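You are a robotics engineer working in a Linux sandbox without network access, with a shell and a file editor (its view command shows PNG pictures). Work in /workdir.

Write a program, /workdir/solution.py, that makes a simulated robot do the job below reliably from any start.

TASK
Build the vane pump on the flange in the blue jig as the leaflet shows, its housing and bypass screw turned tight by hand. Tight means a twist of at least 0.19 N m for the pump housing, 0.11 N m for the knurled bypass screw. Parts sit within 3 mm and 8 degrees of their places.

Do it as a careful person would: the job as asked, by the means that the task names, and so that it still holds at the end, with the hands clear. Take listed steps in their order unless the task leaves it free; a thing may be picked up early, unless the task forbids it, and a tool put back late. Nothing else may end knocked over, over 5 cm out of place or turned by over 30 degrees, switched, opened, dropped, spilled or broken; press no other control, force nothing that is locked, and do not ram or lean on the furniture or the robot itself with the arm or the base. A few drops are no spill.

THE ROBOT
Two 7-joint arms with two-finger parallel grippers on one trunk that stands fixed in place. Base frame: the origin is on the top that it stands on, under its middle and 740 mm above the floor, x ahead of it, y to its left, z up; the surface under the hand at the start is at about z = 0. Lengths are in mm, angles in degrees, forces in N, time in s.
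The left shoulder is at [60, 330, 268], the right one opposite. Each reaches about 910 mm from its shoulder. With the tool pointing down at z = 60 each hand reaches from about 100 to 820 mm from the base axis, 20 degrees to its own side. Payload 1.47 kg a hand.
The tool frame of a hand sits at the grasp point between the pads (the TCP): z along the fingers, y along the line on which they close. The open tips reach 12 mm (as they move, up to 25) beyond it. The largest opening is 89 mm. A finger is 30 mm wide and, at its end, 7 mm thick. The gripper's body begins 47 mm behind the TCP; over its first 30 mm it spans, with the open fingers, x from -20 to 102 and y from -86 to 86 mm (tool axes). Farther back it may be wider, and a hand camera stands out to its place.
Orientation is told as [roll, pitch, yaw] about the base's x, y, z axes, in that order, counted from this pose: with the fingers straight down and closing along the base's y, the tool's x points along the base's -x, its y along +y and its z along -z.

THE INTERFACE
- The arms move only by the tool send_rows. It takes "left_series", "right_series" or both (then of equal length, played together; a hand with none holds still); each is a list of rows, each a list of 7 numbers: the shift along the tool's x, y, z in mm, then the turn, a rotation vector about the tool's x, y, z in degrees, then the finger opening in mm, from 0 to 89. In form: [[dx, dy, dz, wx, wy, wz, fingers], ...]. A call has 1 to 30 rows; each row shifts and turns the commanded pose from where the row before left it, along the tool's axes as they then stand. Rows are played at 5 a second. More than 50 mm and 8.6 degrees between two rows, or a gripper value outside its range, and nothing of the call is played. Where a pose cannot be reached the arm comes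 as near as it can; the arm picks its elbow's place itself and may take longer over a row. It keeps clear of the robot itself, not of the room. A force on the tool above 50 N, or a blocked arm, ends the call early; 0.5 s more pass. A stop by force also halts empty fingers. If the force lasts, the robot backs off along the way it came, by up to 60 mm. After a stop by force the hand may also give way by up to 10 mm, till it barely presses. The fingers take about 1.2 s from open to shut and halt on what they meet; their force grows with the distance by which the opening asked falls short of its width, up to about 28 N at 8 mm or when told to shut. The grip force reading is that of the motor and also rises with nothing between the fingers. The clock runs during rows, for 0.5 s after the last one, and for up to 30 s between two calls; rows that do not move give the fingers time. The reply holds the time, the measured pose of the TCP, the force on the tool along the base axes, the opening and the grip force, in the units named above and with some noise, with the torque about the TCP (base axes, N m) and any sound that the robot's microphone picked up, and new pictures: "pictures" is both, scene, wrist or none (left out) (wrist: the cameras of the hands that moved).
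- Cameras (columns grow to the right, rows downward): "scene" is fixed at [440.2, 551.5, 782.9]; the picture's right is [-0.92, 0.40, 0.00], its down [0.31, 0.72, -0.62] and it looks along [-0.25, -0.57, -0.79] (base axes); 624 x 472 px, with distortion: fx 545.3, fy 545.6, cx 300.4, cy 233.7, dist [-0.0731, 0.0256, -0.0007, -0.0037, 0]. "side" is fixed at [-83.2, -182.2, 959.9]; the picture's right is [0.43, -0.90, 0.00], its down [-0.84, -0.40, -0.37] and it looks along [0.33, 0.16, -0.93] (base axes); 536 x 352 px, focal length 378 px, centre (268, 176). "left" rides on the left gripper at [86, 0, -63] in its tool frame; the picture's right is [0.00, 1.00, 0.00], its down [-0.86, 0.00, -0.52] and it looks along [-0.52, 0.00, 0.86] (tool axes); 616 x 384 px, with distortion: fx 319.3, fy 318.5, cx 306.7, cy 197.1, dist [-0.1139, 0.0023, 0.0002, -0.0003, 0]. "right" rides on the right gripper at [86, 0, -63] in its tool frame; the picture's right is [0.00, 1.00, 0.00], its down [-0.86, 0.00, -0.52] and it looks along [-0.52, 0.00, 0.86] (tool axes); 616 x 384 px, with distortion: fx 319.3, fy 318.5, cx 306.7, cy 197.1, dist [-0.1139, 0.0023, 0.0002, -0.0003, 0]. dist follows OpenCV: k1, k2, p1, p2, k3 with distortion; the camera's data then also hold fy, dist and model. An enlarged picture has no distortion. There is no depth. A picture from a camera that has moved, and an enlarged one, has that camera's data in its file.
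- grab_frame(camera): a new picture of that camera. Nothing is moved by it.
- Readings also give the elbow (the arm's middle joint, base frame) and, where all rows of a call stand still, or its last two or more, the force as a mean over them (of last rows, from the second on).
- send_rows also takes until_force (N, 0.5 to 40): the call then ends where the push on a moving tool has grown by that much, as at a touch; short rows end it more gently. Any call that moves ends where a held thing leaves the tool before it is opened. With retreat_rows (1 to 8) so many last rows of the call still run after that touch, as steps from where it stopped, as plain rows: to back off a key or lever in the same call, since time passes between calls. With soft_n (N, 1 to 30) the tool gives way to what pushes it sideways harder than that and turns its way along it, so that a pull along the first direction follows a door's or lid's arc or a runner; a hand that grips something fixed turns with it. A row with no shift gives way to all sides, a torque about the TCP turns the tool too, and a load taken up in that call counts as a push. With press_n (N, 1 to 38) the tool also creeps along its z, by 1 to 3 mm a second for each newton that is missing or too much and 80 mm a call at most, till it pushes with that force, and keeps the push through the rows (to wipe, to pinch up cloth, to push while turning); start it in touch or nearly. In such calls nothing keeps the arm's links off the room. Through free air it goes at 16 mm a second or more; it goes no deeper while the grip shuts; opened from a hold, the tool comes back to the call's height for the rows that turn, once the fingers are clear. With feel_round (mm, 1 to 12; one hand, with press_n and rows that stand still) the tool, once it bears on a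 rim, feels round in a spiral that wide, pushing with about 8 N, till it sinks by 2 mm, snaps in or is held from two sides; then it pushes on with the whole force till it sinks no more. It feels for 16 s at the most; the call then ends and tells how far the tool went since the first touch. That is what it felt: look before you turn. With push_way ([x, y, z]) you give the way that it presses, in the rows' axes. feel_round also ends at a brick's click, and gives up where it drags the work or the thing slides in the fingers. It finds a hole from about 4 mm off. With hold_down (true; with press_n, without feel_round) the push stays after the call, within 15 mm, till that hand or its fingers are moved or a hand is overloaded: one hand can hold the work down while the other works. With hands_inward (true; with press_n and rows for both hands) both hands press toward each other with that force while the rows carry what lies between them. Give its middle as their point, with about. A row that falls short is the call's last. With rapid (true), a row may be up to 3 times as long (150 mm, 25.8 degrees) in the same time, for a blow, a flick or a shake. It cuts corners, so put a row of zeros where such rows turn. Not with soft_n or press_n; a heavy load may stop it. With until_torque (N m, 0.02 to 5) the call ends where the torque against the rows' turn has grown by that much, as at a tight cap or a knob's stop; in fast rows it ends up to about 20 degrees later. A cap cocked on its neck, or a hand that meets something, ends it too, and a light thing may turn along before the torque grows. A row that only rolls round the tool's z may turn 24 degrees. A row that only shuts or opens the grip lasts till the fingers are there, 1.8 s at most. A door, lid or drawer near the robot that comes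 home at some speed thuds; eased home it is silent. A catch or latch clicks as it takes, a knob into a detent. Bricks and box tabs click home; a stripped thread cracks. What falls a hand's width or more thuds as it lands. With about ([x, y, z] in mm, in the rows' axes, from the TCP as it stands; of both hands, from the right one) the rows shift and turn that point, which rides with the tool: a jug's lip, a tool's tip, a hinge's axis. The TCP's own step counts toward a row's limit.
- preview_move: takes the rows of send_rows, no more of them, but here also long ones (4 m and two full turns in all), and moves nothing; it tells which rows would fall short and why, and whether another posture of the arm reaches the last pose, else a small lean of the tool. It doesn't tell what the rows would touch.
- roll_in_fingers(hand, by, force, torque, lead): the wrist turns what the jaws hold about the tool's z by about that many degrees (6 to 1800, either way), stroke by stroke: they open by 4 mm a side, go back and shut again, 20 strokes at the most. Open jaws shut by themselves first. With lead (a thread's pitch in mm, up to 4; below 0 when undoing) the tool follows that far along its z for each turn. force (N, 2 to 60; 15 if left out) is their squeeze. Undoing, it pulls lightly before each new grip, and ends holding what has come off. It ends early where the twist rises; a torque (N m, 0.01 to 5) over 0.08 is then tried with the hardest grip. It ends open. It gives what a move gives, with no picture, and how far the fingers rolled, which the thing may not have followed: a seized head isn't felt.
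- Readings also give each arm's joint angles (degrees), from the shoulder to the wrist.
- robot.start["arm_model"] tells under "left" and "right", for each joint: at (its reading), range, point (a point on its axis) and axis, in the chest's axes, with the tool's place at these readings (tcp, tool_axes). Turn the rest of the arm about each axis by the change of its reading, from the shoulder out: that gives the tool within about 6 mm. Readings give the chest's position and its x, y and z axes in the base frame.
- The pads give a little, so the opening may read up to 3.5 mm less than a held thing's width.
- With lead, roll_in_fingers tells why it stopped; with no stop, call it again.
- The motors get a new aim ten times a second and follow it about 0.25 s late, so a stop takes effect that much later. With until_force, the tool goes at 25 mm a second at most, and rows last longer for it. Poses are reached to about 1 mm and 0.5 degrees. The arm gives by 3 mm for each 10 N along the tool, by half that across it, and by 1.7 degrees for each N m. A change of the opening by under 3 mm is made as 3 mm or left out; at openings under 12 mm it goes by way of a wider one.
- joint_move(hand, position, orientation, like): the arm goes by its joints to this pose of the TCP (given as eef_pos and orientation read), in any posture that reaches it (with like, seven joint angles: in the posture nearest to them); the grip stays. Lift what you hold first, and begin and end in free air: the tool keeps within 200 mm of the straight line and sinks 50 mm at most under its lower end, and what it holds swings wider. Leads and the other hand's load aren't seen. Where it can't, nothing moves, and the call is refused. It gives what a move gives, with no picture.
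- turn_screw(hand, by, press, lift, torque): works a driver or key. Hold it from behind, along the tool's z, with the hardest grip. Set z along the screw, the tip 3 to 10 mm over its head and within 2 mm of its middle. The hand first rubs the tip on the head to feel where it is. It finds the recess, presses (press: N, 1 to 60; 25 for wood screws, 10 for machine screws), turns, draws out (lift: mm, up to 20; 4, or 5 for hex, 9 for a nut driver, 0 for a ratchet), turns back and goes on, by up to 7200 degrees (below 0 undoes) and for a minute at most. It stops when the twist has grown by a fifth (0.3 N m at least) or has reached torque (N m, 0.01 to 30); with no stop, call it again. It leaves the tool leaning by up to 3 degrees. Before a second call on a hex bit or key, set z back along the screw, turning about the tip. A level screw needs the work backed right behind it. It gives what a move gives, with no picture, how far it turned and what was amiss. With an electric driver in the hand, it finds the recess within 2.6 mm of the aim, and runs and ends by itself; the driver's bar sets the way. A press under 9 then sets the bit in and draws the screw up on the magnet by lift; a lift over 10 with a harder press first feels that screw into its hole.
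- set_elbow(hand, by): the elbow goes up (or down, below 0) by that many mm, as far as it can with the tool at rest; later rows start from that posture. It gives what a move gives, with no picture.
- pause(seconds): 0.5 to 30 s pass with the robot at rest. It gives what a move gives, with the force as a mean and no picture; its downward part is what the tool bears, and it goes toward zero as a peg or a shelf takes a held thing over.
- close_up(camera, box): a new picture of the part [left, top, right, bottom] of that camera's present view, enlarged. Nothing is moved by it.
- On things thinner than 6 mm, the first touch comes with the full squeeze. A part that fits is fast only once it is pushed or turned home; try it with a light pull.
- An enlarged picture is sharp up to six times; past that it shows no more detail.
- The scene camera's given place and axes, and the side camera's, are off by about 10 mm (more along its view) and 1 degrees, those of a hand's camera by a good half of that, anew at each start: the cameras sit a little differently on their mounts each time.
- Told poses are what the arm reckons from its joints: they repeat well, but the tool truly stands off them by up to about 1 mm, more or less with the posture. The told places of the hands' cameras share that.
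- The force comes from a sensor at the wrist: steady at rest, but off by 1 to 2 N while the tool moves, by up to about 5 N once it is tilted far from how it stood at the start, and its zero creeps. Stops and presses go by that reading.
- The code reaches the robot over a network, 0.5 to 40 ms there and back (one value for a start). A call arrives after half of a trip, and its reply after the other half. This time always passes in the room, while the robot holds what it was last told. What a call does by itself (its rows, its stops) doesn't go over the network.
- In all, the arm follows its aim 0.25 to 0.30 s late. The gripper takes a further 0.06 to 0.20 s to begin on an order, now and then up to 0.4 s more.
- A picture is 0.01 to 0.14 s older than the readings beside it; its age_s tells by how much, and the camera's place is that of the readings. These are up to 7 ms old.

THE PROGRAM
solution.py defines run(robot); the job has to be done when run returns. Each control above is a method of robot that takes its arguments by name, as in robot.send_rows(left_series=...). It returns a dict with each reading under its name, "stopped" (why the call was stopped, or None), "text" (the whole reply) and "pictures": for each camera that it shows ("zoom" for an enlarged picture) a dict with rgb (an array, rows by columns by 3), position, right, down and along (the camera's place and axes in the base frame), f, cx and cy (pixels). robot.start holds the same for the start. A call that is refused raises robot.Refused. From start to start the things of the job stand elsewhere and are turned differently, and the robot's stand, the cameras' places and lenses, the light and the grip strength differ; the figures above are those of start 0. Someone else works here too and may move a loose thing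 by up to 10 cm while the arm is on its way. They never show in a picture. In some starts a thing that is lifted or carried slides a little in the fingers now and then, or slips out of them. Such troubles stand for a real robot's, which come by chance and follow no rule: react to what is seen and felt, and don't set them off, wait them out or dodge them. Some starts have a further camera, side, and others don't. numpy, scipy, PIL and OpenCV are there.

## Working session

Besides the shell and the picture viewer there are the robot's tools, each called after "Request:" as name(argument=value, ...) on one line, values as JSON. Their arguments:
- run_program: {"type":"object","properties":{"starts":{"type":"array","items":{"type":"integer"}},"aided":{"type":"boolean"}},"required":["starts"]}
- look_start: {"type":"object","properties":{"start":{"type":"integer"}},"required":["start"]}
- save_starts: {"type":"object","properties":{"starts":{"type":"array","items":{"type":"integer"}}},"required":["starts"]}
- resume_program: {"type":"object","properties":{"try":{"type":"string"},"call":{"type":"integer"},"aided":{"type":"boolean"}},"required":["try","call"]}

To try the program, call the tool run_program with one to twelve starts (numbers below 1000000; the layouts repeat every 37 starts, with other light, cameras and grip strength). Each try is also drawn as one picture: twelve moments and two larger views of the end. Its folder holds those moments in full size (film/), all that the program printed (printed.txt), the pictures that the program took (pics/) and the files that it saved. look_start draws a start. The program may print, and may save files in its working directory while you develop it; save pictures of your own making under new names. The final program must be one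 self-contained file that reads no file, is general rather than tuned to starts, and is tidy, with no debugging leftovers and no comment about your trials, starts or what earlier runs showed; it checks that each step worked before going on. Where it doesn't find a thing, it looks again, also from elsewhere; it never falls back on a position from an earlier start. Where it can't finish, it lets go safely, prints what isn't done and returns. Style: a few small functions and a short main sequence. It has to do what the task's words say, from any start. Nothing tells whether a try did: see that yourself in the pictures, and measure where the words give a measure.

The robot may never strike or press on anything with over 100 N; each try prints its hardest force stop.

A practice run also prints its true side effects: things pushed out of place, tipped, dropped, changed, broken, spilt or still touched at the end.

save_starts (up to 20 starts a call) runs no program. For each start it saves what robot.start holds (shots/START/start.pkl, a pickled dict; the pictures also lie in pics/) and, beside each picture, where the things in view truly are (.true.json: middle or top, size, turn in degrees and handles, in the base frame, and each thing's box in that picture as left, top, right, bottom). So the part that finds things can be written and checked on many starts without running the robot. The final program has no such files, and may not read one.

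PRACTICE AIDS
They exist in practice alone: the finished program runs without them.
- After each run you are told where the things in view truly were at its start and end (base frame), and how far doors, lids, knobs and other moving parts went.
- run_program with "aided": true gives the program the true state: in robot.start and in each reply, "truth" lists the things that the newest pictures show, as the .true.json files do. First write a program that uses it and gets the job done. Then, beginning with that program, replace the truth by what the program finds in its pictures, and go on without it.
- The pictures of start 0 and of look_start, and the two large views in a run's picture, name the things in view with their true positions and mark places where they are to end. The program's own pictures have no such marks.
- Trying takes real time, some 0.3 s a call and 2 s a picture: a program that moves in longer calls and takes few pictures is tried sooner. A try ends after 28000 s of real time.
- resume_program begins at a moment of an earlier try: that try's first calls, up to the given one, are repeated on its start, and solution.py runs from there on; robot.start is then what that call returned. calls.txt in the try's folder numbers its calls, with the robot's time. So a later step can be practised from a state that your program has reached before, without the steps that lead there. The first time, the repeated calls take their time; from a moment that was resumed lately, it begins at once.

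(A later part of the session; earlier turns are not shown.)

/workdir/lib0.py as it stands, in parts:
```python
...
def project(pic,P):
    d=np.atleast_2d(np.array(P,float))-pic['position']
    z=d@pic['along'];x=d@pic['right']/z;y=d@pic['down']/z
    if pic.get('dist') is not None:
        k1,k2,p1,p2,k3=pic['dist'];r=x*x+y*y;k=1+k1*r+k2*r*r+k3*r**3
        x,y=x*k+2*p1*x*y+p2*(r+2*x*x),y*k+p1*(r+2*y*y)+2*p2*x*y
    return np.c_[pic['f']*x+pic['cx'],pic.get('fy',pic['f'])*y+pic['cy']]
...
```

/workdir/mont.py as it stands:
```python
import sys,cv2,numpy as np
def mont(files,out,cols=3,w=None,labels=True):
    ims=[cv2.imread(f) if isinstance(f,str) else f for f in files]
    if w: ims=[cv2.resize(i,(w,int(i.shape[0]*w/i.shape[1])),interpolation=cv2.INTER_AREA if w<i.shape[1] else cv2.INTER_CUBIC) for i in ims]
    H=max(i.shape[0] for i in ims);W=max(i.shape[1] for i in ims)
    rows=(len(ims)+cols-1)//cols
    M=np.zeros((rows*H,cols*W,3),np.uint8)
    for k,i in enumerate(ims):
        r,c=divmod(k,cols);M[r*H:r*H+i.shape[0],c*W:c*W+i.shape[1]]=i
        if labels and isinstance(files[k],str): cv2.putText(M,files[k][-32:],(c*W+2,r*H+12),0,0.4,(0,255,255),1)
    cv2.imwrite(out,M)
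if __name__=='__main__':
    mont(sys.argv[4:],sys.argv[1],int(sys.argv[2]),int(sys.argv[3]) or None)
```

View /tmp/a1.png

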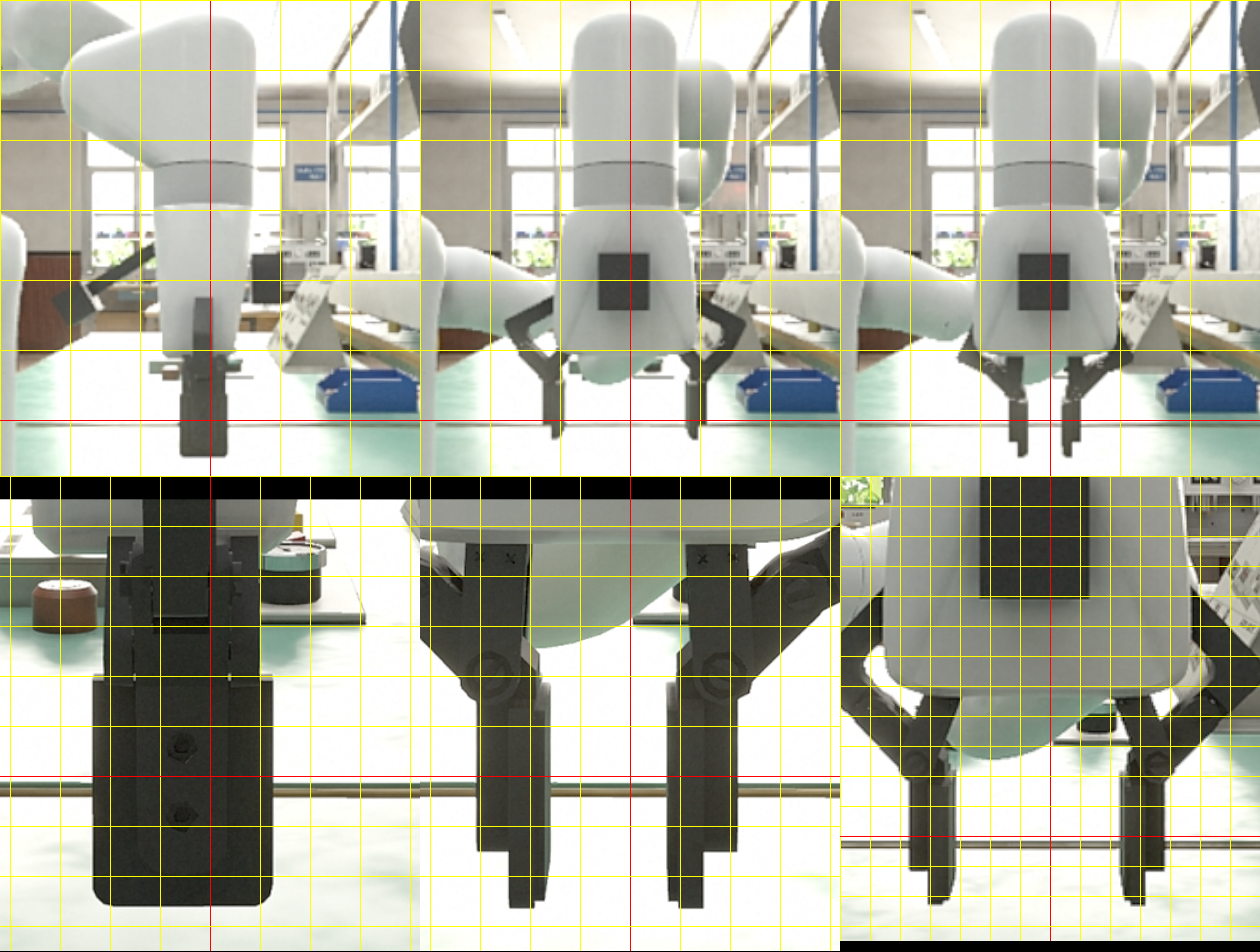

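```bash
mkdir -p /workdir/src; cd /workdir
cat > kin0.py <<'E'
import numpy as np,pickle,cv2
from scipy.spatial.transform import Rotation as Rot
from lib0 import project
def frames(m,q):
    q=np.atleast_2d(q);T=np.tile(np.eye(4),(len(q),1,1));T[:,2,3]=268;out=[]
    for i in range(7):
        a=np.array(m['axis'][i]);a/=np.linalg.norm(a);p=np.array(m['point'][i])
        R=Rot.from_rotvec(np.radians(q[:,i]-m['at'][i])[:,None]*a).as_matrix()
        S=np.tile(np.eye(4),(len(q),1,1));S[:,:3,:3]=R;S[:,:3,3]=p-R@p
        T=T@S;out.append(T)
    return out
if __name__=='__main__':
  np.set_printoptions(precision=2,suppress=True,linewidth=150)
  for s in (0,18):
    st=pickle.load(open(f'shots/{s}/start.pkl','rb'))
    for h in('left','right'):
        m=st['arm_model'][h];F=frames(m,np.zeros(7))
        print(h,m['at'])
        print(np.array([np.r_[(F[i][0]@np.r_[m['point'][i],1])[:3],F[i][0][:3,:3]@m['axis'][i]] for i in range(7)]))
        print((F[6][0]@np.r_[m['tcp'],1]),(F[6][0][:3,:3]@np.array(m['tool_axes']).T).ravel())
E
python3 kin0.py
python3 - <<'E'
import pickle,numpy as np,cv2
from lib0 import project
from mont import mont
ims=[]
for s in range(37):
    st=pickle.load(open(f'shots/{s}/start.pkl','rb'))
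    for c in('side',):
        p=st['pictures'][c]
        if abs(p['along'][1])>0.8 and len(ims)<4 and s in(1,4,18,3,2):
            xs=np.arange(-300,200,1.5);zs=np.arange(800,-20,-1.5);X,Z=np.meshgrid(xs,zs)
            uv=project(p,np.c_[X.ravel(),0*X.ravel(),Z.ravel()]).astype(np.float32).reshape(*X.shape,2)
            im=cv2.remap(p['rgb'][...,::-1],uv[...,0],uv[...,1],cv2.INTER_LINEAR)
            for x in range(-300,200,100):cv2.line(im,(int((x+300)/1.5),0),(int((x+300)/1.5),999),(0,255*(x!=0),255))
            for z in range(0,800,100):cv2.line(im,(0,int((800-z)/1.5)),(999,int((800-z)/1.5)),(0,255*(z!=0),255))
            ims.append(im)
mont(ims,'/tmp/a2.png',4)
E
```

```text
left [51.59, -19.17, -13.91, 112.93, -4.52, 85.68, -141.26]
[[  60.    330.    268.      0.      0.     -1.  ]
 [  60.    330.    268.     -0.      1.     -0.  ]
 [  59.99  329.99  561.05   -0.     -0.     -1.  ]
 [ 112.5   329.97  561.01   -0.      1.     -0.  ]
 [  34.94  330.05  903.51   -0.     -0.     -1.  ]
 [  34.94  330.05  903.51   -0.      1.     -0.  ]
 [ -41.08  330.02 1000.58   -0.     -0.     -1.  ]]
[ -41.13  330.02 1150.38    1.  ] [-1.  0.  0. -0. -1.  0.  0.  0.  1.]
right [62.78, -36.61, -37.7, 131.4, -21.85, 79.74, -145.1]
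[[  60.   -330.    268.      0.      0.      1.  ]
 [  60.   -330.    268.     -0.      1.      0.  ]
 [  60.   -330.02  561.01   -0.     -0.      1.  ]
 [ 112.52 -329.99  561.01    0.      1.      0.  ]
 [  34.98 -329.97  903.45   -0.     -0.      1.  ]
 [  34.98 -329.97  903.45    0.      1.      0.  ]
 [ -41.05 -330.03 1000.44   -0.     -0.      1.  ]]
[ -41.09 -330.02 1150.24    1.  ] [-1. -0. -0.  0. -1. -0. -0. -0.  1.]
left [40.31, 8.09, 11.77, 86.59, -1.53, 85.46, -127.87]
[[  60.    330.    268.      0.      0.     -1.  ]
 [  60.    330.    268.     -0.      1.     -0.  ]
 [  60.06  330.02  561.02   -0.      0.     -1.  ]
 [ 112.52  329.95  561.05   -0.      1.      0.  ]
 [  35.01  329.98  903.54    0.      0.     -1.  ]
 [  35.01  329.98  903.54   -0.      1.      0.  ]
 [ -40.99  330.02 1000.57    0.      0.     -1.  ]]
[ -41.01  330.04 1150.38    1.  ] [-1. -0. -0.  0. -1. -0. -0. -0.  1.]
right [-88.7, -15.14, -0.08, 121.46, -0.02, 73.68, 91.24]
[[  60.   -330.    268.      0.      0.      1.  ]
 [  60.   -330.    268.     -0.      1.      0.  ]
 [  60.02 -329.96  561.07    0.      0.      1.  ]
 [ 112.55 -330.04  561.05    0.      1.      0.  ]
 [  35.08 -330.02  903.56   -0.      0.      1.  ]
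 [  35.08 -330.02  903.56    0.      1.      0.  ]
 [ -40.83 -329.94 1000.56   -0.     -0.      1.  ]]
[ -40.83 -329.94 1150.36    1.  ] [-1. -0. -0.  0. -1. -0. -0. -0.  1.]
```

View /tmp/a2.png

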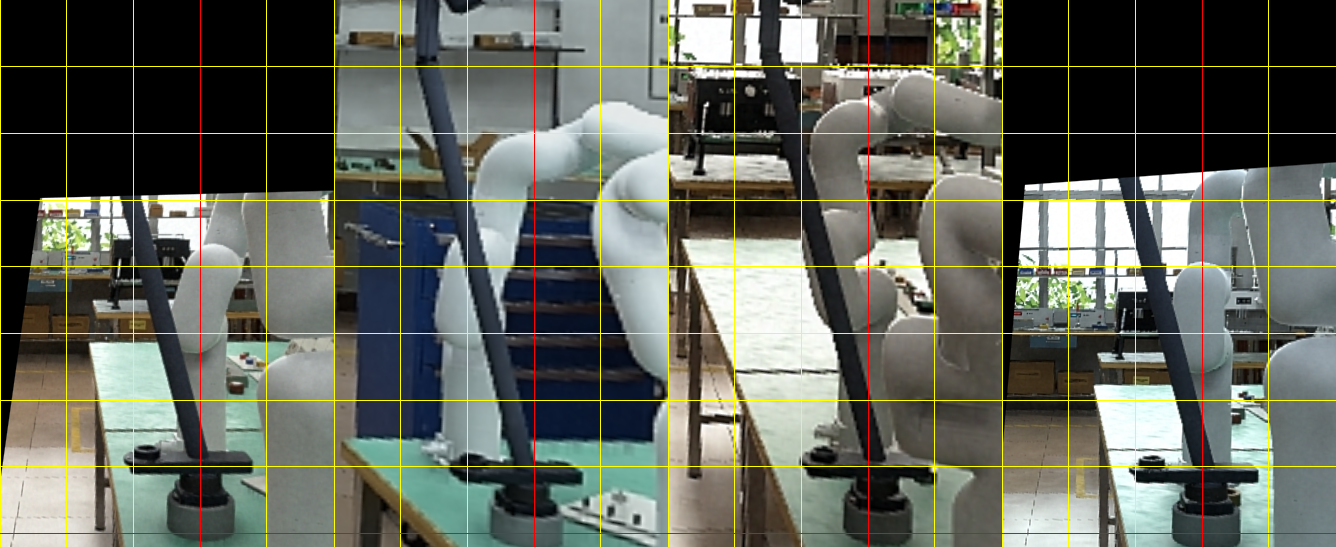

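```bash
cd /workdir
cat > src/a_geom.py <<'E'
"""Builds the vane pump: end plate, rotor, cam ring, four vanes, end plate, housing, bypass screw.

Poses are 4 x 4 matrices in the base frame, in mm and degrees; most helpers also take stacks of them.
"""
from collections import namedtuple

import cv2
import numpy as np
from scipy import ndimage
from scipy.optimize import least_squares
from scipy.spatial.transform import Rotation


class Trouble(Exception):
    """A step did not work."""


# ---------------------------------------------------------------- poses

def shift(x=0.0, y=0.0, z=0.0):
    offset = np.stack(np.broadcast_arrays(x, y, z), -1)
    pose = np.tile(np.eye(4), offset.shape[:-1] + (1, 1))
    pose[..., :3, 3] = offset
    return pose


def spin(axis, degrees):
    angle = np.radians(degrees)
    i, j = {'x': (1, 2), 'y': (2, 0), 'z': (0, 1)}[axis]
    pose = shift(0 * angle)
    pose[..., i, i] = pose[..., j, j] = np.cos(angle)
    pose[..., j, i], pose[..., i, j] = np.sin(angle), -np.sin(angle)
    return pose


def make_pose(position, rotation):
    pose = shift(*position)
    pose[:3, :3] = rotation
    return pose


def from_step(step):
    """The pose given by a shift and a rotation vector."""
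    return make_pose(step[:3], Rotation.from_rotvec(step[3:], degrees=True).as_matrix())


def step_between(start, end):
    """The shift and rotation vector from start to end, in the axes of start."""
    change = inv(start) @ end
    return np.r_[change[:3, 3], Rotation.from_matrix(change[:3, :3]).as_rotvec(degrees=True)]


def place_points(pose, points):
    return np.asarray(points, float) @ np.swapaxes(pose[..., :3, :3], -1, -2) + pose[..., None, :3, 3]


def lean(pose):
    """The angle between the pose's z and straight up."""
    return np.degrees(np.arccos(np.clip(pose[..., 2, 2], -1, 1)))


def heading(vector):
    return np.degrees(np.arctan2(vector[..., 1], vector[..., 0]))


def wrap(angle, period=360):
    return (angle + period / 2) % period - period / 2


def unit(vector):
    return vector / (norm(vector, axis=-1, keepdims=True) + 1e-12)


def combinations(*values):
    return [axis.ravel() for axis in np.meshgrid(*values, indexing='ij')]


inv, norm = np.linalg.inv, np.linalg.norm

E
cat > /tmp/t.py <<'E'
exec(open('src/a_geom.py').read())
import pickle,sys
sys.path.insert(0,'.')
from lib0 import project
from mont import mont
SIDE={'left':1,'right':-1}
def link_frames(side, joints):
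    s=-SIDE[side]
    q = np.moveaxis(joints * np.array([s,1,s,1,s,1,s]),-1,0)
    f1 = shift(60,-330*s,268) @ spin('z',q[0])
    f2 = f1 @ spin('y',q[1])
    f3 = f2 @ spin('z',q[2]) @ shift(52.5,0,293)
    f4 = f3 @ spin('y',q[3])
    f5 = f4 @ shift(-77.5,0,342.5) @ spin('z',q[4])
    f6 = f5 @ spin('y',q[5])
    return f1,f2,f3,f4,f5,f6,f6 @ shift(-76,0,246.8) @ spin('z',q[6]+180)
B=[[(0,0,z,50) for z in (-240,-190,-140,-90,-45,0)],
 [(0,70,0,52),(0,70,55,52),(0,35,110,52),(0,0,150,48),(0,0,195,48)],
 [(-40,0,-55,48),(0,0,0,50)],
 [(0,-70,0,48),(-35,-65,45,48),(-70,-30,90,48),(-77.5,0,135,44),(-77.5,0,180,42)],
 [(0,0,-125,42),(0,35,-85,42),(0,52,-45,38),(0,52,0,38)],
 [(0,0,0,42),(-40,0,0,48),(-76,0,-10,46),(-76,0,35,44),(-76,0,75,42)]]
ims=[]
for s in (1,4,8,12,18,3):
    st=pickle.load(open(f'shots/{s}/start.pkl','rb'));p=st['pictures']['side'];im=p['rgb'][...,::-1].copy()
    for h in SIDE:
        F=link_frames(h,np.array(st[h+'_joint angles']))
        print(F[6][:3,3]-st[h+'_eef_pos'])
        for k,(f,b) in enumerate(zip(F,B)):
            b=np.array(b);P=place_points(f,b[:,:3]);uv=project(p,P);r=b[:,3]*p['f']/((P-p['position'])@p['along'])
            for c,rr in zip(uv,r):
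                if rr>0:cv2.circle(im,tuple(c.astype(int)),int(rr),[(0,0,255),(0,255,0),(255,0,0),(0,255,255),(255,0,255),(255,255,0)][k])
    ims.append(im)
mont(ims,'/tmp/a3.png',3)
E
python3 /tmp/t.py
```

```text
[-0.38258379  0.04406586 -0.32254902]
[0.14439582 0.04392037 0.05147691]
[ 0.04780914  0.87341913 -0.23224096]
[-0.03817945  0.16468208  0.13202757]
[-0.01444872  0.21824332  0.02942455]
[-0.00911746  0.01911928  0.04132181]
[0.25530748 0.05488462 0.32810927]
[-0.10839632  0.37633527 -0.15629026]
[-0.39727725 -0.01414471 -0.22198196]
[-0.00345093  0.01291554 -0.62757364]
[-0.21624763  0.0994147  -0.47859216]
[0.49026093 0.11717759 0.52378777]
```

View /tmp/a3.png

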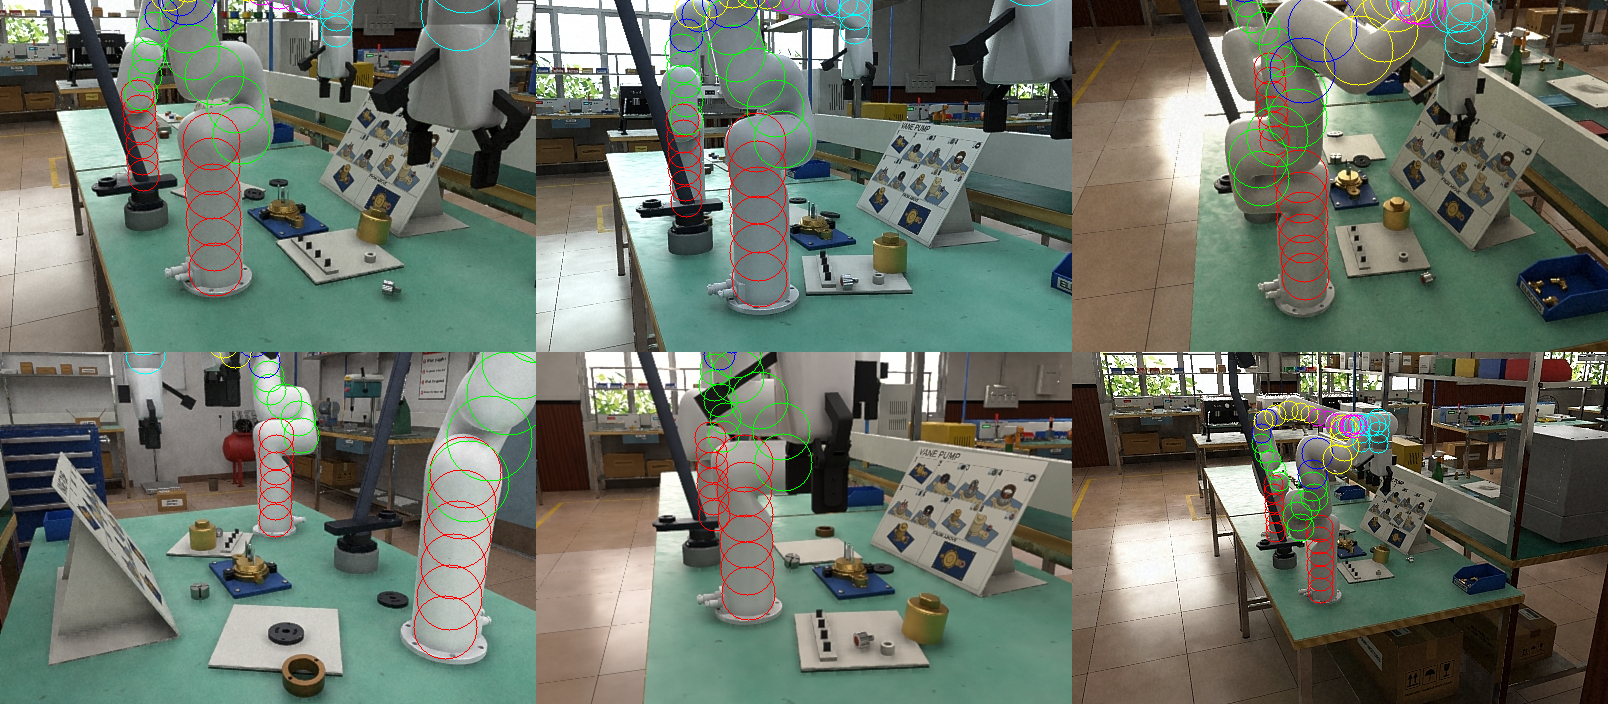

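```bash
cd /workdir; cat > src/b_kin.py <<'E'

# ---------------------------------------------------------------- the robot's shape and reach

Solid = namedtuple('Solid', 'pose half corner')
SIDES = {'left': 1, 'right': -1}
JOINT_LOW = np.array([-175, -116, -175, -3, -175, -95, -175])
JOINT_HIGH = np.array([175, 118, 175, 181, 175, 178, 175])
FINGERS_DOWN = spin('y', 180)
SEEDS = np.random.default_rng(0).uniform([-90, -100, -120, 40, -150, -20, -175], [170, 60, 120, 175, 150, 140, 175],
                                         (70, 7))
LINK_BALLS = [np.array(balls, float) for balls in (
    [(0, 0, z, 48) for z in range(-240, 1, 40)],
    [(0, 45, 0, 50), (0, 88, 0, 52), (0, 85, 55, 52), (0, 45, 110, 52), (0, 0, 150, 48), (0, 0, 195, 48)],
    [(-40, 0, -55, 48), (0, 0, 0, 50)],
    [(0, -75, 0, 48), (-35, -70, 45, 48), (-70, -35, 90, 48), (-77, 0, 135, 44), (-77, 0, 180, 42)],
    [(0, 0, -125, 42), (0, 35, -85, 42), (0, 52, -45, 38), (0, 52, 0, 38)],
    [(0, 0, 0, 42), (-40, 0, 0, 48), (-76, 0, -10, 46), (-76, 0, 35, 44), (-76, 0, 75, 42)])]


def block(pose, length, width, bottom, top, corner=0):
    return Solid(pose @ shift(z=(bottom + top) / 2), np.array([length, width, top - bottom]) / 2, corner)


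def drum(pose, radius, bottom, top):
    return block(pose, 2 * radius, 2 * radius, bottom, top, radius)


FIXED_SOLIDS = [block(shift(), 4000, 4000, -100, 0), drum(shift(), 52, 0, 60), drum(shift(), 40, 0, 100),
                block(shift(-15), 195, 64, 80, 115), drum(shift(z=110) @ spin('y', -14), 24, 0, 640),
                drum(shift(-120), 70, 700, 1100), drum(shift(60, 330), 64, 0, 12), drum(shift(60, -330), 64, 0, 12),
                block(shift(0, 330), 80, 60, 0, 70), block(shift(0, -330), 80, 60, 0, 70)]


def gap_to_solids(balls, solids):
    """The least gap between each set of balls (x, y, z, radius) and the solids."""
    gap = np.full(balls.shape[:-2], 1000.0)
    for solid in solids:
        beyond = abs(place_points(inv(solid.pose), balls[..., :3])) - solid.half
        across = beyond[..., :2] + solid.corner
        across = norm(np.maximum(across, 0), axis=-1) + np.minimum(across.max(-1), 0) - solid.corner
        above = beyond[..., 2]
        distance = np.where((across > 0) & (above > 0), np.hypot(across, above), np.maximum(across, above))
        gap = np.minimum(gap, (distance - balls[..., 3]).min(-1))
    return gap


def gap_between_balls(first, second):
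    first, second = first[..., :, None, :], second[..., None, :, :]
    return (norm(first[..., :3] - second[..., :3], axis=-1) - first[..., 3] - second[..., 3]).min((-1, -2))


def place_balls(pose, balls):
    middles = place_points(pose, balls[:, :3])
    return np.concatenate([middles, np.broadcast_to(balls[:, 3:], middles.shape[:-1] + (1,))], -1)


def tip_reach(opening):
    """How far the finger tips stand beyond the TCP; the fingers swing on links."""
    return np.sqrt(54.8 ** 2 - (opening / 2 - 9) ** 2) - 29.3


def hand_balls(opening):
    tip, pad = tip_reach(opening), opening / 2
    half = [(x, pad + 3.5, tip - 3.5, 3.5) for x in (-12, -4, 4, 12)]
    half += [(x, pad + 7, tip - back, 7) for x in (-8, 8) for back in (17, 29, 42)]
    half += [(0, pad + 15, tip - 57, 13), (0, pad + 31, tip - 80, 13), (0, 29, -73, 27), (0, 15, -110, 36)]
    half += [(x, y, -55, 8) for x in (-16, 16) for y in (15, 45)]
    middle = [(0, 0, -73, 27), (0, 0, -145, 40), (97, 0, -82, 22), (65, 0, -110, 14), (-42, 0, -102, 27)]
    return np.vstack([half, np.array(half) * [1, -1, 1, 1], middle])


def link_frames(side, joints):
    """The frames of the six links and of the tool."""
    sign = -SIDES[side]
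    angle = np.moveaxis(joints * np.array([sign, 1, sign, 1, sign, 1, sign]), -1, 0)
    frames = [shift(60, -330 * sign, 268) @ spin('z', angle[0])]
    for link in (spin('y', angle[1]), spin('z', angle[2]) @ shift(52.5, 0, 293), spin('y', angle[3]),
                 shift(-77.5, 0, 342.5) @ spin('z', angle[4]), spin('y', angle[5]),
                 shift(-76, 0, 246.8) @ spin('z', angle[6] + 180)):
        frames.append(frames[-1] @ link)
    return frames


def link_balls(side, frames):
    return [place_balls(frame, balls * [1, -SIDES[side], 1, 1]) for frame, balls in zip(frames, LINK_BALLS)]


def jacobian(side, frames):
    """The tool's shift (in units of 300 mm) and turn for a turn of each joint."""
    axes = np.stack([frame[..., :3, 1] if k % 2 else -SIDES[side] * frame[..., :3, 2]
                     for k, frame in enumerate(frames)], -2)
    points = np.stack([frames[k][..., :3, 3] for k in (0, 0, 0, 3, 4, 4, 6)], -2)
    return np.swapaxes(np.concatenate([np.cross(axes, points[..., 6:, :] - points) / 300, axes], -1), -1, -2)


def solve_joints(side, pose, seeds):
    """The postures that the seeds lead to with the tool at the pose; seeds that fail are left out."""
    joints = np.array(seeds, float).reshape(-1, 7)
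    error = np.zeros((0, 6))
    for _ in range(30 if len(joints) else 0):
        frames = link_frames(side, joints)
        turn = Rotation.from_matrix(pose[:3, :3] @ np.swapaxes(frames[6][:, :3, :3], 1, 2)).as_rotvec()
        error = np.c_[(pose[:3, 3] - frames[6][:, :3, 3]) / 300, turn]
        if abs(error).max() < 1e-4:
            break
        rates = jacobian(side, frames)
        back = np.swapaxes(rates, 1, 2)
        step = np.degrees(back @ np.linalg.solve(rates @ back + 1e-3 * np.eye(6), error[..., None]))[..., 0]
        joints = np.clip(joints + step / np.maximum(1, abs(step).max(1, keepdims=True) / 25),
                         JOINT_LOW + 2, JOINT_HIGH - 2)
    return joints[norm(error, axis=1) < 1e-3]

E
cat > src/c_arm.py <<'E'

# ---------------------------------------------------------------- moving an arm

class Arm:
    def __init__(self, robot, side, bench):
        self.robot, self.side, self.bench = robot, side, bench
        self.other = None
        self.load = np.zeros((0, 4))
        self.camera_error = np.eye(4)
        self.read(robot.start)
        self.lens = View(robot.start['pictures'][side])
        self.told_mount = inv(self.pose) @ self.lens.pose

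    def read(self, reply):
        turn = Rotation.from_euler('xyz', reply[f'{self.side}_orientation'], degrees=True).as_matrix()
        self.pose = make_pose(reply[f'{self.side}_eef_pos'], turn) @ FINGERS_DOWN
        self.joints = np.array(reply[f'{self.side}_joint angles'], float)
        self.force = np.array(reply[f'{self.side}_wrist_force'], float)
        self.moment = np.array(reply[f'{self.side}_moment'], float)
        self.width = reply[f'{self.side}_grip_width']
        return reply

    opening = 89

    def send(self, steps, **options):
        rows = [[*map(float, step), float(self.opening)] for step in steps]
        for first in range(0, len(rows), 30):
            reply = self.read(self.robot.send_rows(**{f'{self.side}_series': rows[first:first + 30]}, **options))
            if reply['stopped']:
                break
        return reply

    def move(self, goal, speed=150, **options):
        """Goes straight to the goal at a speed in mm a second; tells why it stopped early, if it did."""
        step = step_between(self.pose, goal)
        count = int(max(norm(step[:3]) * 5 / speed, norm(step[3:]) / 8)) + 1
        way = [from_step(step * k / count) for k in range(count + 1)]
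        return self.send([step_between(*pair) for pair in zip(way, way[1:])] + [np.zeros(6)] * 2, **options)['stopped']

    def set_opening(self, opening):
        self.opening = opening
        self.send([np.zeros(6)] * 3)

    def gaps(self, joints, with_hand=True):
        """For each posture, its gap to the room and the other arm, and its gap to the arm's own links."""
        frames = link_frames(self.side, joints)
        links = link_balls(self.side, frames)
        hand = place_balls(frames[6], np.vstack([hand_balls(self.width), self.load]))
        other = np.vstack(link_balls(self.other.side, link_frames(self.other.side, self.other.joints))
                          + [place_balls(self.other.pose, np.array([(0, 0, -10, 65), (20, 0, -85, 100)]))])
        outer = np.concatenate(links[4:] + [hand], -2)
        own = np.minimum(gap_between_balls(outer, np.concatenate(links[:2], -2)), gap_between_balls(hand, links[4]) + 10)
        moving = np.concatenate(links[1:] + [hand] * with_hand, -2)
        room = np.minimum(gap_to_solids(moving, self.bench.solids()), frames[2][..., 2, 3] - 200)
        return np.minimum(room, gap_between_balls(np.concatenate(links[1:] + [hand], -2), other)), own

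    def postures(self, pose, *linked):
        """Postures for the last pose from which the tool can go straight through the others, with their ease."""
        chains = [solve_joints(self.side, pose, np.vstack([self.joints, SEEDS]))]
        return chains

    def ease(self, joints):
        """1 for postures with room to move in every way, 0 or less for those with none."""
        room, own = self.gaps(joints, with_hand=False)
        margin = np.minimum(joints - JOINT_LOW, JOINT_HIGH - joints) / [15, 15, 15, 12, 15, 15, 25]
        agility = np.linalg.svd(jacobian(self.side, link_frames(self.side, joints)), compute_uv=False)[..., -1]
        return np.min([(room - 8) / 30, (own - 5) / 30, margin.min(-1) - 0.2, (agility - 0.08) / 0.2, 1 + 0 * own], 0)

    def jump(self, joints):
        pose = link_frames(self.side, joints)[6]
        angles = Rotation.from_matrix((pose @ FINGERS_DOWN)[:3, :3]).as_euler('xyz', degrees=True)
        return self.read(self.robot.joint_move(hand=self.side, position=pose[:3, 3].tolist(),
                                               orientation=angles.tolist(), like=joints.tolist()))

E
cat > /tmp/tail.py <<'E'
class View:
    def __init__(s,p): s.pose=make_pose(p['position'],np.c_[p['right'],p['down'],p['along']])
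class Bench:
    def solids(s): return FIXED_SOLIDS+[block(shift(620),400,2000,0,270)]
import time,pickle
def run(robot):
    np.set_printoptions(precision=2,suppress=True,linewidth=170)
    b=Bench();L=Arm(robot,'left',b);R=Arm(robot,'right',b);L.other=R;R.other=L
    S=[]
    def go(A,T):
        t=time.time();q=A.postures(T)[0]
        if not len(q): print('none');return
        e=A.ease(q);k=np.argmax(e-abs(q-A.joints).max(1)/1000);print('plan',len(q),e[k],q[k],round(time.time()-t,2))
        try:
            r=A.jump(q[k]);print('  got',A.joints,step_between(T,A.pose),r['time'],r['stopped'])
        except robot.Refused as x: print('  refused',x)
    go(L,shift(250,450,300)@spin('z',30)@FINGERS_DOWN)
    for yaw in (0,90,180,-90):
        go(R,shift(250,0,170)@spin('z',yaw)@FINGERS_DOWN)
        S.append((robot.grab_frame(camera='scene')['pictures']['scene'],robot.grab_frame(camera='side')['pictures']['side'],L.joints,R.joints))
        T=shift(250,0,120)@spin('z',yaw)@FINGERS_DOWN
        print('  pred',solve_joints('right',T,R.joints))
        for k in range(5):
            R.move(T);print('  ',R.joints,step_between(T,R.pose))
    pickle.dump(S,open('save.pkl','wb'))
    go(R,shift(250,0,150)@spin('z',30)@FINGERS_DOWN)
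    T=R.pose
    for d in ([.2,0,0,0,0,0],[-.2,0,0,0,0,0],[0,0,0,0,0,.2],[0,0,2,0,0,0],[0,0,-2,0,0,0]):
        print(d)
        for k in range(8):
            R.send([d,np.zeros(6)]);print('  ',R.joints,step_between(T,R.pose))
E
cat src/a_geom.py src/b_kin.py src/c_arm.py /tmp/tail.py > solution.py
```

```text
(no output)
```

Request:
run_program(starts=[0], aided=true)

```text
start 0: the program ran to its end; ended at 80 s after 74 calls; force stops 0; side effects: none; picture: runs/006_start0/film.png
truly, at the start (base frame, mm): carbon end plate middle [250.0, 318.0, 13.0], turned 176.0 degrees; slotted rotor middle [23.0, 200.0, 11.0], turned 97.0 degrees; cam ring middle [342.0, 46.0, 11.0], turned 49.0 degrees; carbon vane middle [190.0, -184.0, 19.0], turned 7.0 degrees; carbon vane middle [195.0, -224.0, 19.0], turned 7.0 degrees; carbon vane middle [199.0, -264.0, 19.0], turned 7.0 degrees; carbon vane middle [204.0, -303.0, 19.0], turned 7.0 degrees; carbon end plate middle [127.0, 21.0, 5.0], turned -1.0 degrees; pump housing middle [346.0, -117.0, 38.0], turned -59.0 degrees; knurled bypass screw middle [277.0, -256.0, 20.0], turned -39.0 degrees; leaflet middle [513.0, -60.0, 133.0], turned -91.0 degrees; kitting board middle [250.0, -238.0, 12.0], turned -83.0 degrees; brass elbow middle [541.0, -476.0, 12.0], turned -83.0 degrees; kitting board middle [250.0, 231.0, 4.0], turned -92.0 degrees; brass elbow middle [590.0, -476.0, 12.0], turned 167.0 degrees; brass elbow middle [541.0, -525.0, 12.0], turned 178.0 degrees
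truly, at the end (base frame, mm): carbon end plate middle [250.0, 318.0, 13.0], turned 176.0 degrees; slotted rotor middle [23.0, 200.0, 11.0], turned 97.0 degrees; cam ring middle [342.0, 46.0, 11.0], turned 49.0 degrees; carbon vane middle [199.0, -264.0, 19.0], turned 7.0 degrees; carbon vane middle [204.0, -303.0, 19.0], turned 7.0 degrees; carbon end plate middle [127.0, 21.0, 5.0], turned -1.0 degrees; pump housing middle [346.0, -117.0, 38.0], turned -59.0 degrees; knurled bypass screw middle [277.0, -256.0, 20.0], turned -39.0 degrees; leaflet middle [513.0, -60.0, 133.0], turned -91.0 degrees; kitting board middle [250.0, 231.0, 4.0], turned -92.0 degrees; kitting board middle [250.0, -238.0, 12.0], turned -83.0 degrees
5.2  105.8  137.6  -55.1   74.2 -107.3] [0.4  0.11 0.4  0.   0.   0.  ]
   [ -34.9   55.2  105.8  137.6  -55.1   74.2 -107.3] [0.4  0.11 0.4  0.   0.   0.  ]
   [ -34.9   55.2  105.8  137.6  -55.1   74.2 -107.3] [0.31 0.06 0.4  0.   0.   0.  ]
[0, 0, 0, 0, 0, 0.2]
   [ -34.9   55.2  105.8  137.6  -55.1   74.2 -107.3] [0.4  0.11 0.4  0.   0.   0.  ]
   [ -34.9   55.2  105.8  137.6  -55.1   74.2 -107.3] [0.4  0.11 0.4  0.   0.   0.  ]
   [ -35.    55.   105.7  137.6  -55.    74.1 -106.8] [ 0.31  0.06  0.5   0.   -0.    0.5 ]
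   [ -35.    55.1  105.7  137.6  -55.    74.1 -106.8] [ 0.31  0.06  0.5   0.   -0.    0.5 ]
   [ -35.    54.9  105.7  137.6  -55.    74.  -106.3] [ 0.4   0.11  0.5   0.   -0.    1.  ]
   [ -35.    55.   105.7  137.6  -55.    74.  -106.4] [ 0.4   0.11  0.5   0.   -0.    1.  ]
   [ -35.    55.   105.7  137.6  -55.    74.  -106.4] [ 0.4   0.11  0.5   0.   -0.    1.  ]
   [ -35.    54.8  105.7  137.6  -54.9   73.9 -105.9] [ 0.4   0.11  0.5   0.   -0.    1.5 ]
[0, 0, 2, 0, 0, 0]
   [ -35.    54.8  105.4  137.8  -55.1   73.7 -105.8] [ 0.4   0.11  2.6   0.   -0.    1.5 ]
   [ -34.9   54.8  105.1  137.9  -55.4   73.4 -105.7] [ 0.45  0.02  4.5   0.   -0.    1.5 ]
   [ -34.7   54.8  104.7  138.   -55.6   73.1 -105.7] [ 0.26  0.14  6.8   0.   -0.    1.5 ]
   [ -34.7   54.8  104.5  138.1  -55.8   73.  -105.6] [ 0.3   0.27  8.1   0.   -0.    1.5 ]
   [ -34.6   54.8  104.1  138.2  -56.1   72.6 -105.6] [ 0.36 -0.04 10.5   0.   -0.    1.5 ]
   [ -34.5   54.8  103.8  138.4  -56.3   72.4 -105.5] [ 0.17  0.08 12.5   0.   -0.    1.5 ]
   [ -34.4   54.8  103.4  138.5  -56.5   72.1 -105.4] [ 0.31  0.04 14.5   0.   -0.    1.5 ]
   [ -34.3   54.8  103.1  138.7  -56.8   71.8 -105.3] [ 0.38  0.31 16.6   0.   -0.    1.5 ]
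[0, 0, -2, 0, 0, 0]
   [ -34.4   54.8  103.4  138.5  -56.6   72.1 -105.4] [ 0.3   0.26 14.7   0.   -0.    1.5 ]
   [ -34.5   54.8  103.8  138.4  -56.3   72.3 -105.5] [ 0.4   0.09 12.9   0.   -0.    1.5 ]
   [ -34.6   54.8  104.1  138.3  -56.1   72.6 -105.6] [ 0.09  0.03 10.6   0.   -0.    1.5 ]
   [ -34.7   54.8  104.4  138.2  -55.8   72.8 -105.6] [ 0.12  0.17  8.7   0.   -0.    1.5 ]
   [ -34.8   54.8  104.7  138.   -55.6   73.1 -105.7] [ 0.12  0.17  6.6   0.   -0.    1.5 ]
   [ -34.9   54.8  105.   137.9  -55.4   73.3 -105.8] [ 0.17  0.09  4.7   0.   -0.    1.5 ]
   [ -35.    54.8  105.4  137.8  -55.1   73.6 -105.9] [ 0.24 -0.21  2.4   0.   -0.    1.5 ]
   [ -35.1   54.8  105.7  137.6  -54.9   73.9 -106. ] [ 0.1  -0.17  0.6   0.   -0.    1.5 ]
```

```bash
cd /workdir; head -62 runs/006_start0/printed.txt
```

```text
plan 39 1.0 [  26.43  -67.11  -31.45  142.76  -29.17   99.56 -142.24] 0.03
  got [  26.3  -67.   -31.4  142.8  -29.1   99.5 -142.5] [ 0.09  0.05  0.3  -0.1  -0.    0.2 ] 1.8 None
plan 40 1.0 [  79.69  -13.48  -19.08  140.46   -5.52   52.43 -115.52] 0.06
  got [  78.9  -13.5  -18.5  140.4   -5.2   52.6 -115.9] [-0.5 -0.5 -0.7  0.   0.2  0. ] 3.9 None
  pred [[  79.38   -7.68  -19.35  144.4    -3.73   42.9  -117.08]]
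   [  78.8   -7.8  -18.6  144.7   -4.1   42.5 -116.6] [ 0.6  0.1  0.4 -0.1 -0.4 -0. ]
   [  78.8   -7.2  -18.8  144.    -3.2   43.2 -117.5] [-0.7  0.3  0.7  0.2  0.3  0.1]
   [  78.8   -7.8  -18.7  144.5   -3.4   42.7 -117.3] [ 0.4  0.6 -0.4 -0.3  0.1  0.1]
   [  78.6   -7.8  -18.5  144.5   -4.1   42.9 -116.9] [ 0.2 -0.7 -0.2  0.1 -0.3 -0.1]
   [  78.7   -7.6  -18.8  144.3   -3.3   42.9 -117.7] [-0.5  0.1 -0.1 -0.1  0.2 -0.2]
plan 33 1.0 [ -67.62  -29.62  109.99  109.93 -148.56  -62.92  -60.46] 0.07
  got [ -66.5  -31.4  107.5  110.1 -146.3  -64.   -62.6] [-0.3  0.1  0.  -0.1 -0.   0. ] 14.9 None
  pred [[ -70.2   -34.27  112.54  114.22 -141.97  -57.6   -66.27]]
   [ -69.9  -34.6  111.9  114.4 -141.4  -57.9  -66.9] [ 0.5  0.4  0.2 -0.1 -0.   0. ]
   [ -69.6  -35.   111.8  114.1 -141.5  -57.8  -66.5] [-0.8 -0.5  0.1  0.3  0.1 -0. ]
   [ -70.   -34.7  111.9  114.3 -141.3  -57.9  -67. ] [ 0.2 -0.3  0.1 -0.1 -0.1 -0. ]
   [ -70.   -34.7  111.9  114.3 -141.3  -57.9  -67. ] [ 0.3 -0.3  0.1 -0.1 -0.1 -0. ]
   [ -69.7  -34.6  111.8  114.3 -141.4  -58.   -66.8] [-0.1  0.7 -1.  -0.1 -0.1 -0. ]
plan 44 1.0 [-92.57  14.24 153.44 140.41  -7.95  52.65  66.43] 0.05
  got [-85.9  15.1 147.1 140.2 -10.2  53.1  68.4] [-0.5 -0.3  0.  -0.1 -0.1  0.1] 24.4 None
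  pred [[-84.85   8.83 144.84 144.33  -7.43  43.15  65.74]]
   [-83.5   8.9 143.3 144.3  -7.8  43.   65.8] [ 1.3  0.1  0.2  0.1 -0.  -0. ]
   [-83.4   9.2 143.5 144.6  -8.   43.   66.2] [-0.8  0.2  0.1  0.1 -0.  -0. ]
   [-83.3   8.9 143.3 144.3  -7.8  43.   65.9] [ 0.5 -0.4  0.   0.1 -0.  -0. ]
   [-83.4   9.3 143.3 144.5  -8.1  43.2  66.2] [ 0.1  0.6 -0.8  0.1 -0.  -0. ]
   [-83.1   8.5 143.2 143.9  -7.5  43.6  65.9] [-0.5 -0.8  0.3 -0.4 -0.2 -0. ]
plan 51 1.0 [-35.95  54.3  108.81 136.11 -52.35  76.17  11.53] 0.08
  got [-36.6  53.  108.8 136.4 -51.5  75.1  10.5] [-0.2 -0.2  0.7 -0.   0.  -0.3] 32.3 None
  pred [[-34.1   52.37 100.6  139.63 -56.95  68.24  12.63]]
   [-34.4  51.9 100.8 139.8 -56.7  67.9  12.9] [-0.1 -0.4 -0.6 -0.1  0.1  0.4]
   [-34.1  52.  100.5 139.6 -56.9  67.9  12.4] [ 0.3  0.7  0.  -0.1  0.1 -0.1]
   [-33.8  51.9 100.4 139.4 -56.4  68.3  12.3] [ 0.1 -0.4  0.2  0.1 -0.4 -0.1]
   [-34.4  52.  100.8 139.7 -56.7  68.   12.3] [-0.2  0.4 -1.  -0.1  0.1 -0.1]
   [-34.4  52.2 100.5 139.8 -56.6  67.6  12.7] [ 0.2 -0.3  0.5  0.4  0.3  0.4]
plan 34 1.0 [ -34.79   55.42  105.75  137.52  -55.34   74.47 -107.21] 0.06
  got [ -34.9   55.2  105.8  137.5  -55.1   74.2 -107.3] [-0.31 -0.06 -0.5  -0.1  -0.    0.1 ] 41.5 None
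[0.2, 0, 0, 0, 0, 0]
   [ -34.9   55.2  105.8  137.6  -55.1   74.2 -107.3] [0.22 0.01 0.2  0.   0.   0.  ]
   [ -34.9   55.2  105.8  137.5  -55.1   74.2 -107.3] [0.17 0.1  0.2  0.   0.   0.  ]
   [ -34.9   55.2  105.8  137.5  -55.1   74.2 -107.3] [0.17 0.1  0.2  0.   0.   0.  ]
   [ -34.9   55.2  105.8  137.5  -55.1   74.2 -107.3] [0.17 0.1  0.2  0.   0.   0.  ]
   [ -35.1   55.2  105.9  137.8  -55.1   74.2 -107.2] [ 1.16 -0.6   0.1   0.    0.    0.  ]
   [ -35.1   55.2  105.9  137.7  -55.1   74.2 -107.2] [ 1.07 -0.65  0.1   0.    0.    0.  ]
   [ -35.    55.2  105.9  137.8  -55.1   74.2 -107.1] [1.71 0.64 0.5  0.   0.   0.  ]
   [ -35.    55.2  105.9  137.8  -55.1   74.2 -107.1] [1.71 0.64 0.5  0.   0.   0.  ]
[-0.2, 0, 0, 0, 0, 0]
   [ -35.    55.2  105.9  137.8  -55.1   74.2 -107.1] [1.71 0.64 0.5  0.   0.   0.  ]
   [ -35.    55.2  105.9  137.8  -55.1   74.2 -107.1] [1.71 0.64 0.5  0.   0.   0.  ]
   [ -35.    55.2  105.9  137.8  -55.1   74.2 -107.1] [1.71 0.64 0.5  0.   0.   0.  ]
   [ -35.1   55.2  105.9  137.7  -55.1   74.2 -107.2] [ 1.14 -0.38  0.3   0.    0.    0.  ]
   [ -34.9   55.1  105.7  137.5  -55.1   74.2 -107.3] [0.26 0.15 0.4  0.   0.   0.  ]
   [ -34.9   55.2  105.8  137.6  -55.1   74.2 -107.3] [0.4  0.11 0.4  0.   0.   0.  ]
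   [ -34.9   55.2  105.8  137.6  -55.1   74.2 -107.3] [0.4  0.11 0.4  0.   0.   0.  ]
   [ -34.9   55.2  105.8  137.6  -55.1   74.2 -107.3] [0.31 0.06 0.4  0.   0.   0.  ]
[0, 0, 0, 0, 0, 0.2]
   [ -34.9   55.2  105.8  137.6  -55.1   74.2 -107.3] [0.4  0.11 0.4  0.   0.   0.  ]
   [ -34.9   55.2  105.8  137.6  -55.1   74.2 -107.3] [0.4  0.11 0.4  0.   0.   0.  ]
   [ -35.    55.   105.7  137.6  -55.    74.1 -106.8] [ 0.31  0.06  0.5   0.   -0.    0.5 ]
   [ -35.    55.1  105.7  137.6  -55.    74.1 -106.8] [ 0.31  0.06  0.5   0.   -0.    0.5 ]
   [ -35.    54.9  105.7  137.6  -55.    74.  -106.3] [ 0.4   0.11  0.5   0.   -0.    1.  ]
   [ -35.    55.   105.7  137.6  -55.    74.  -106.4] [ 0.4   0.11  0.5   0.   -0.    1.  ]
   [ -35.    55.   105.7  137.6  -55.    74.  -106.4] [ 0.4   0.11  0.5   0.   -0.    1.  ]
```

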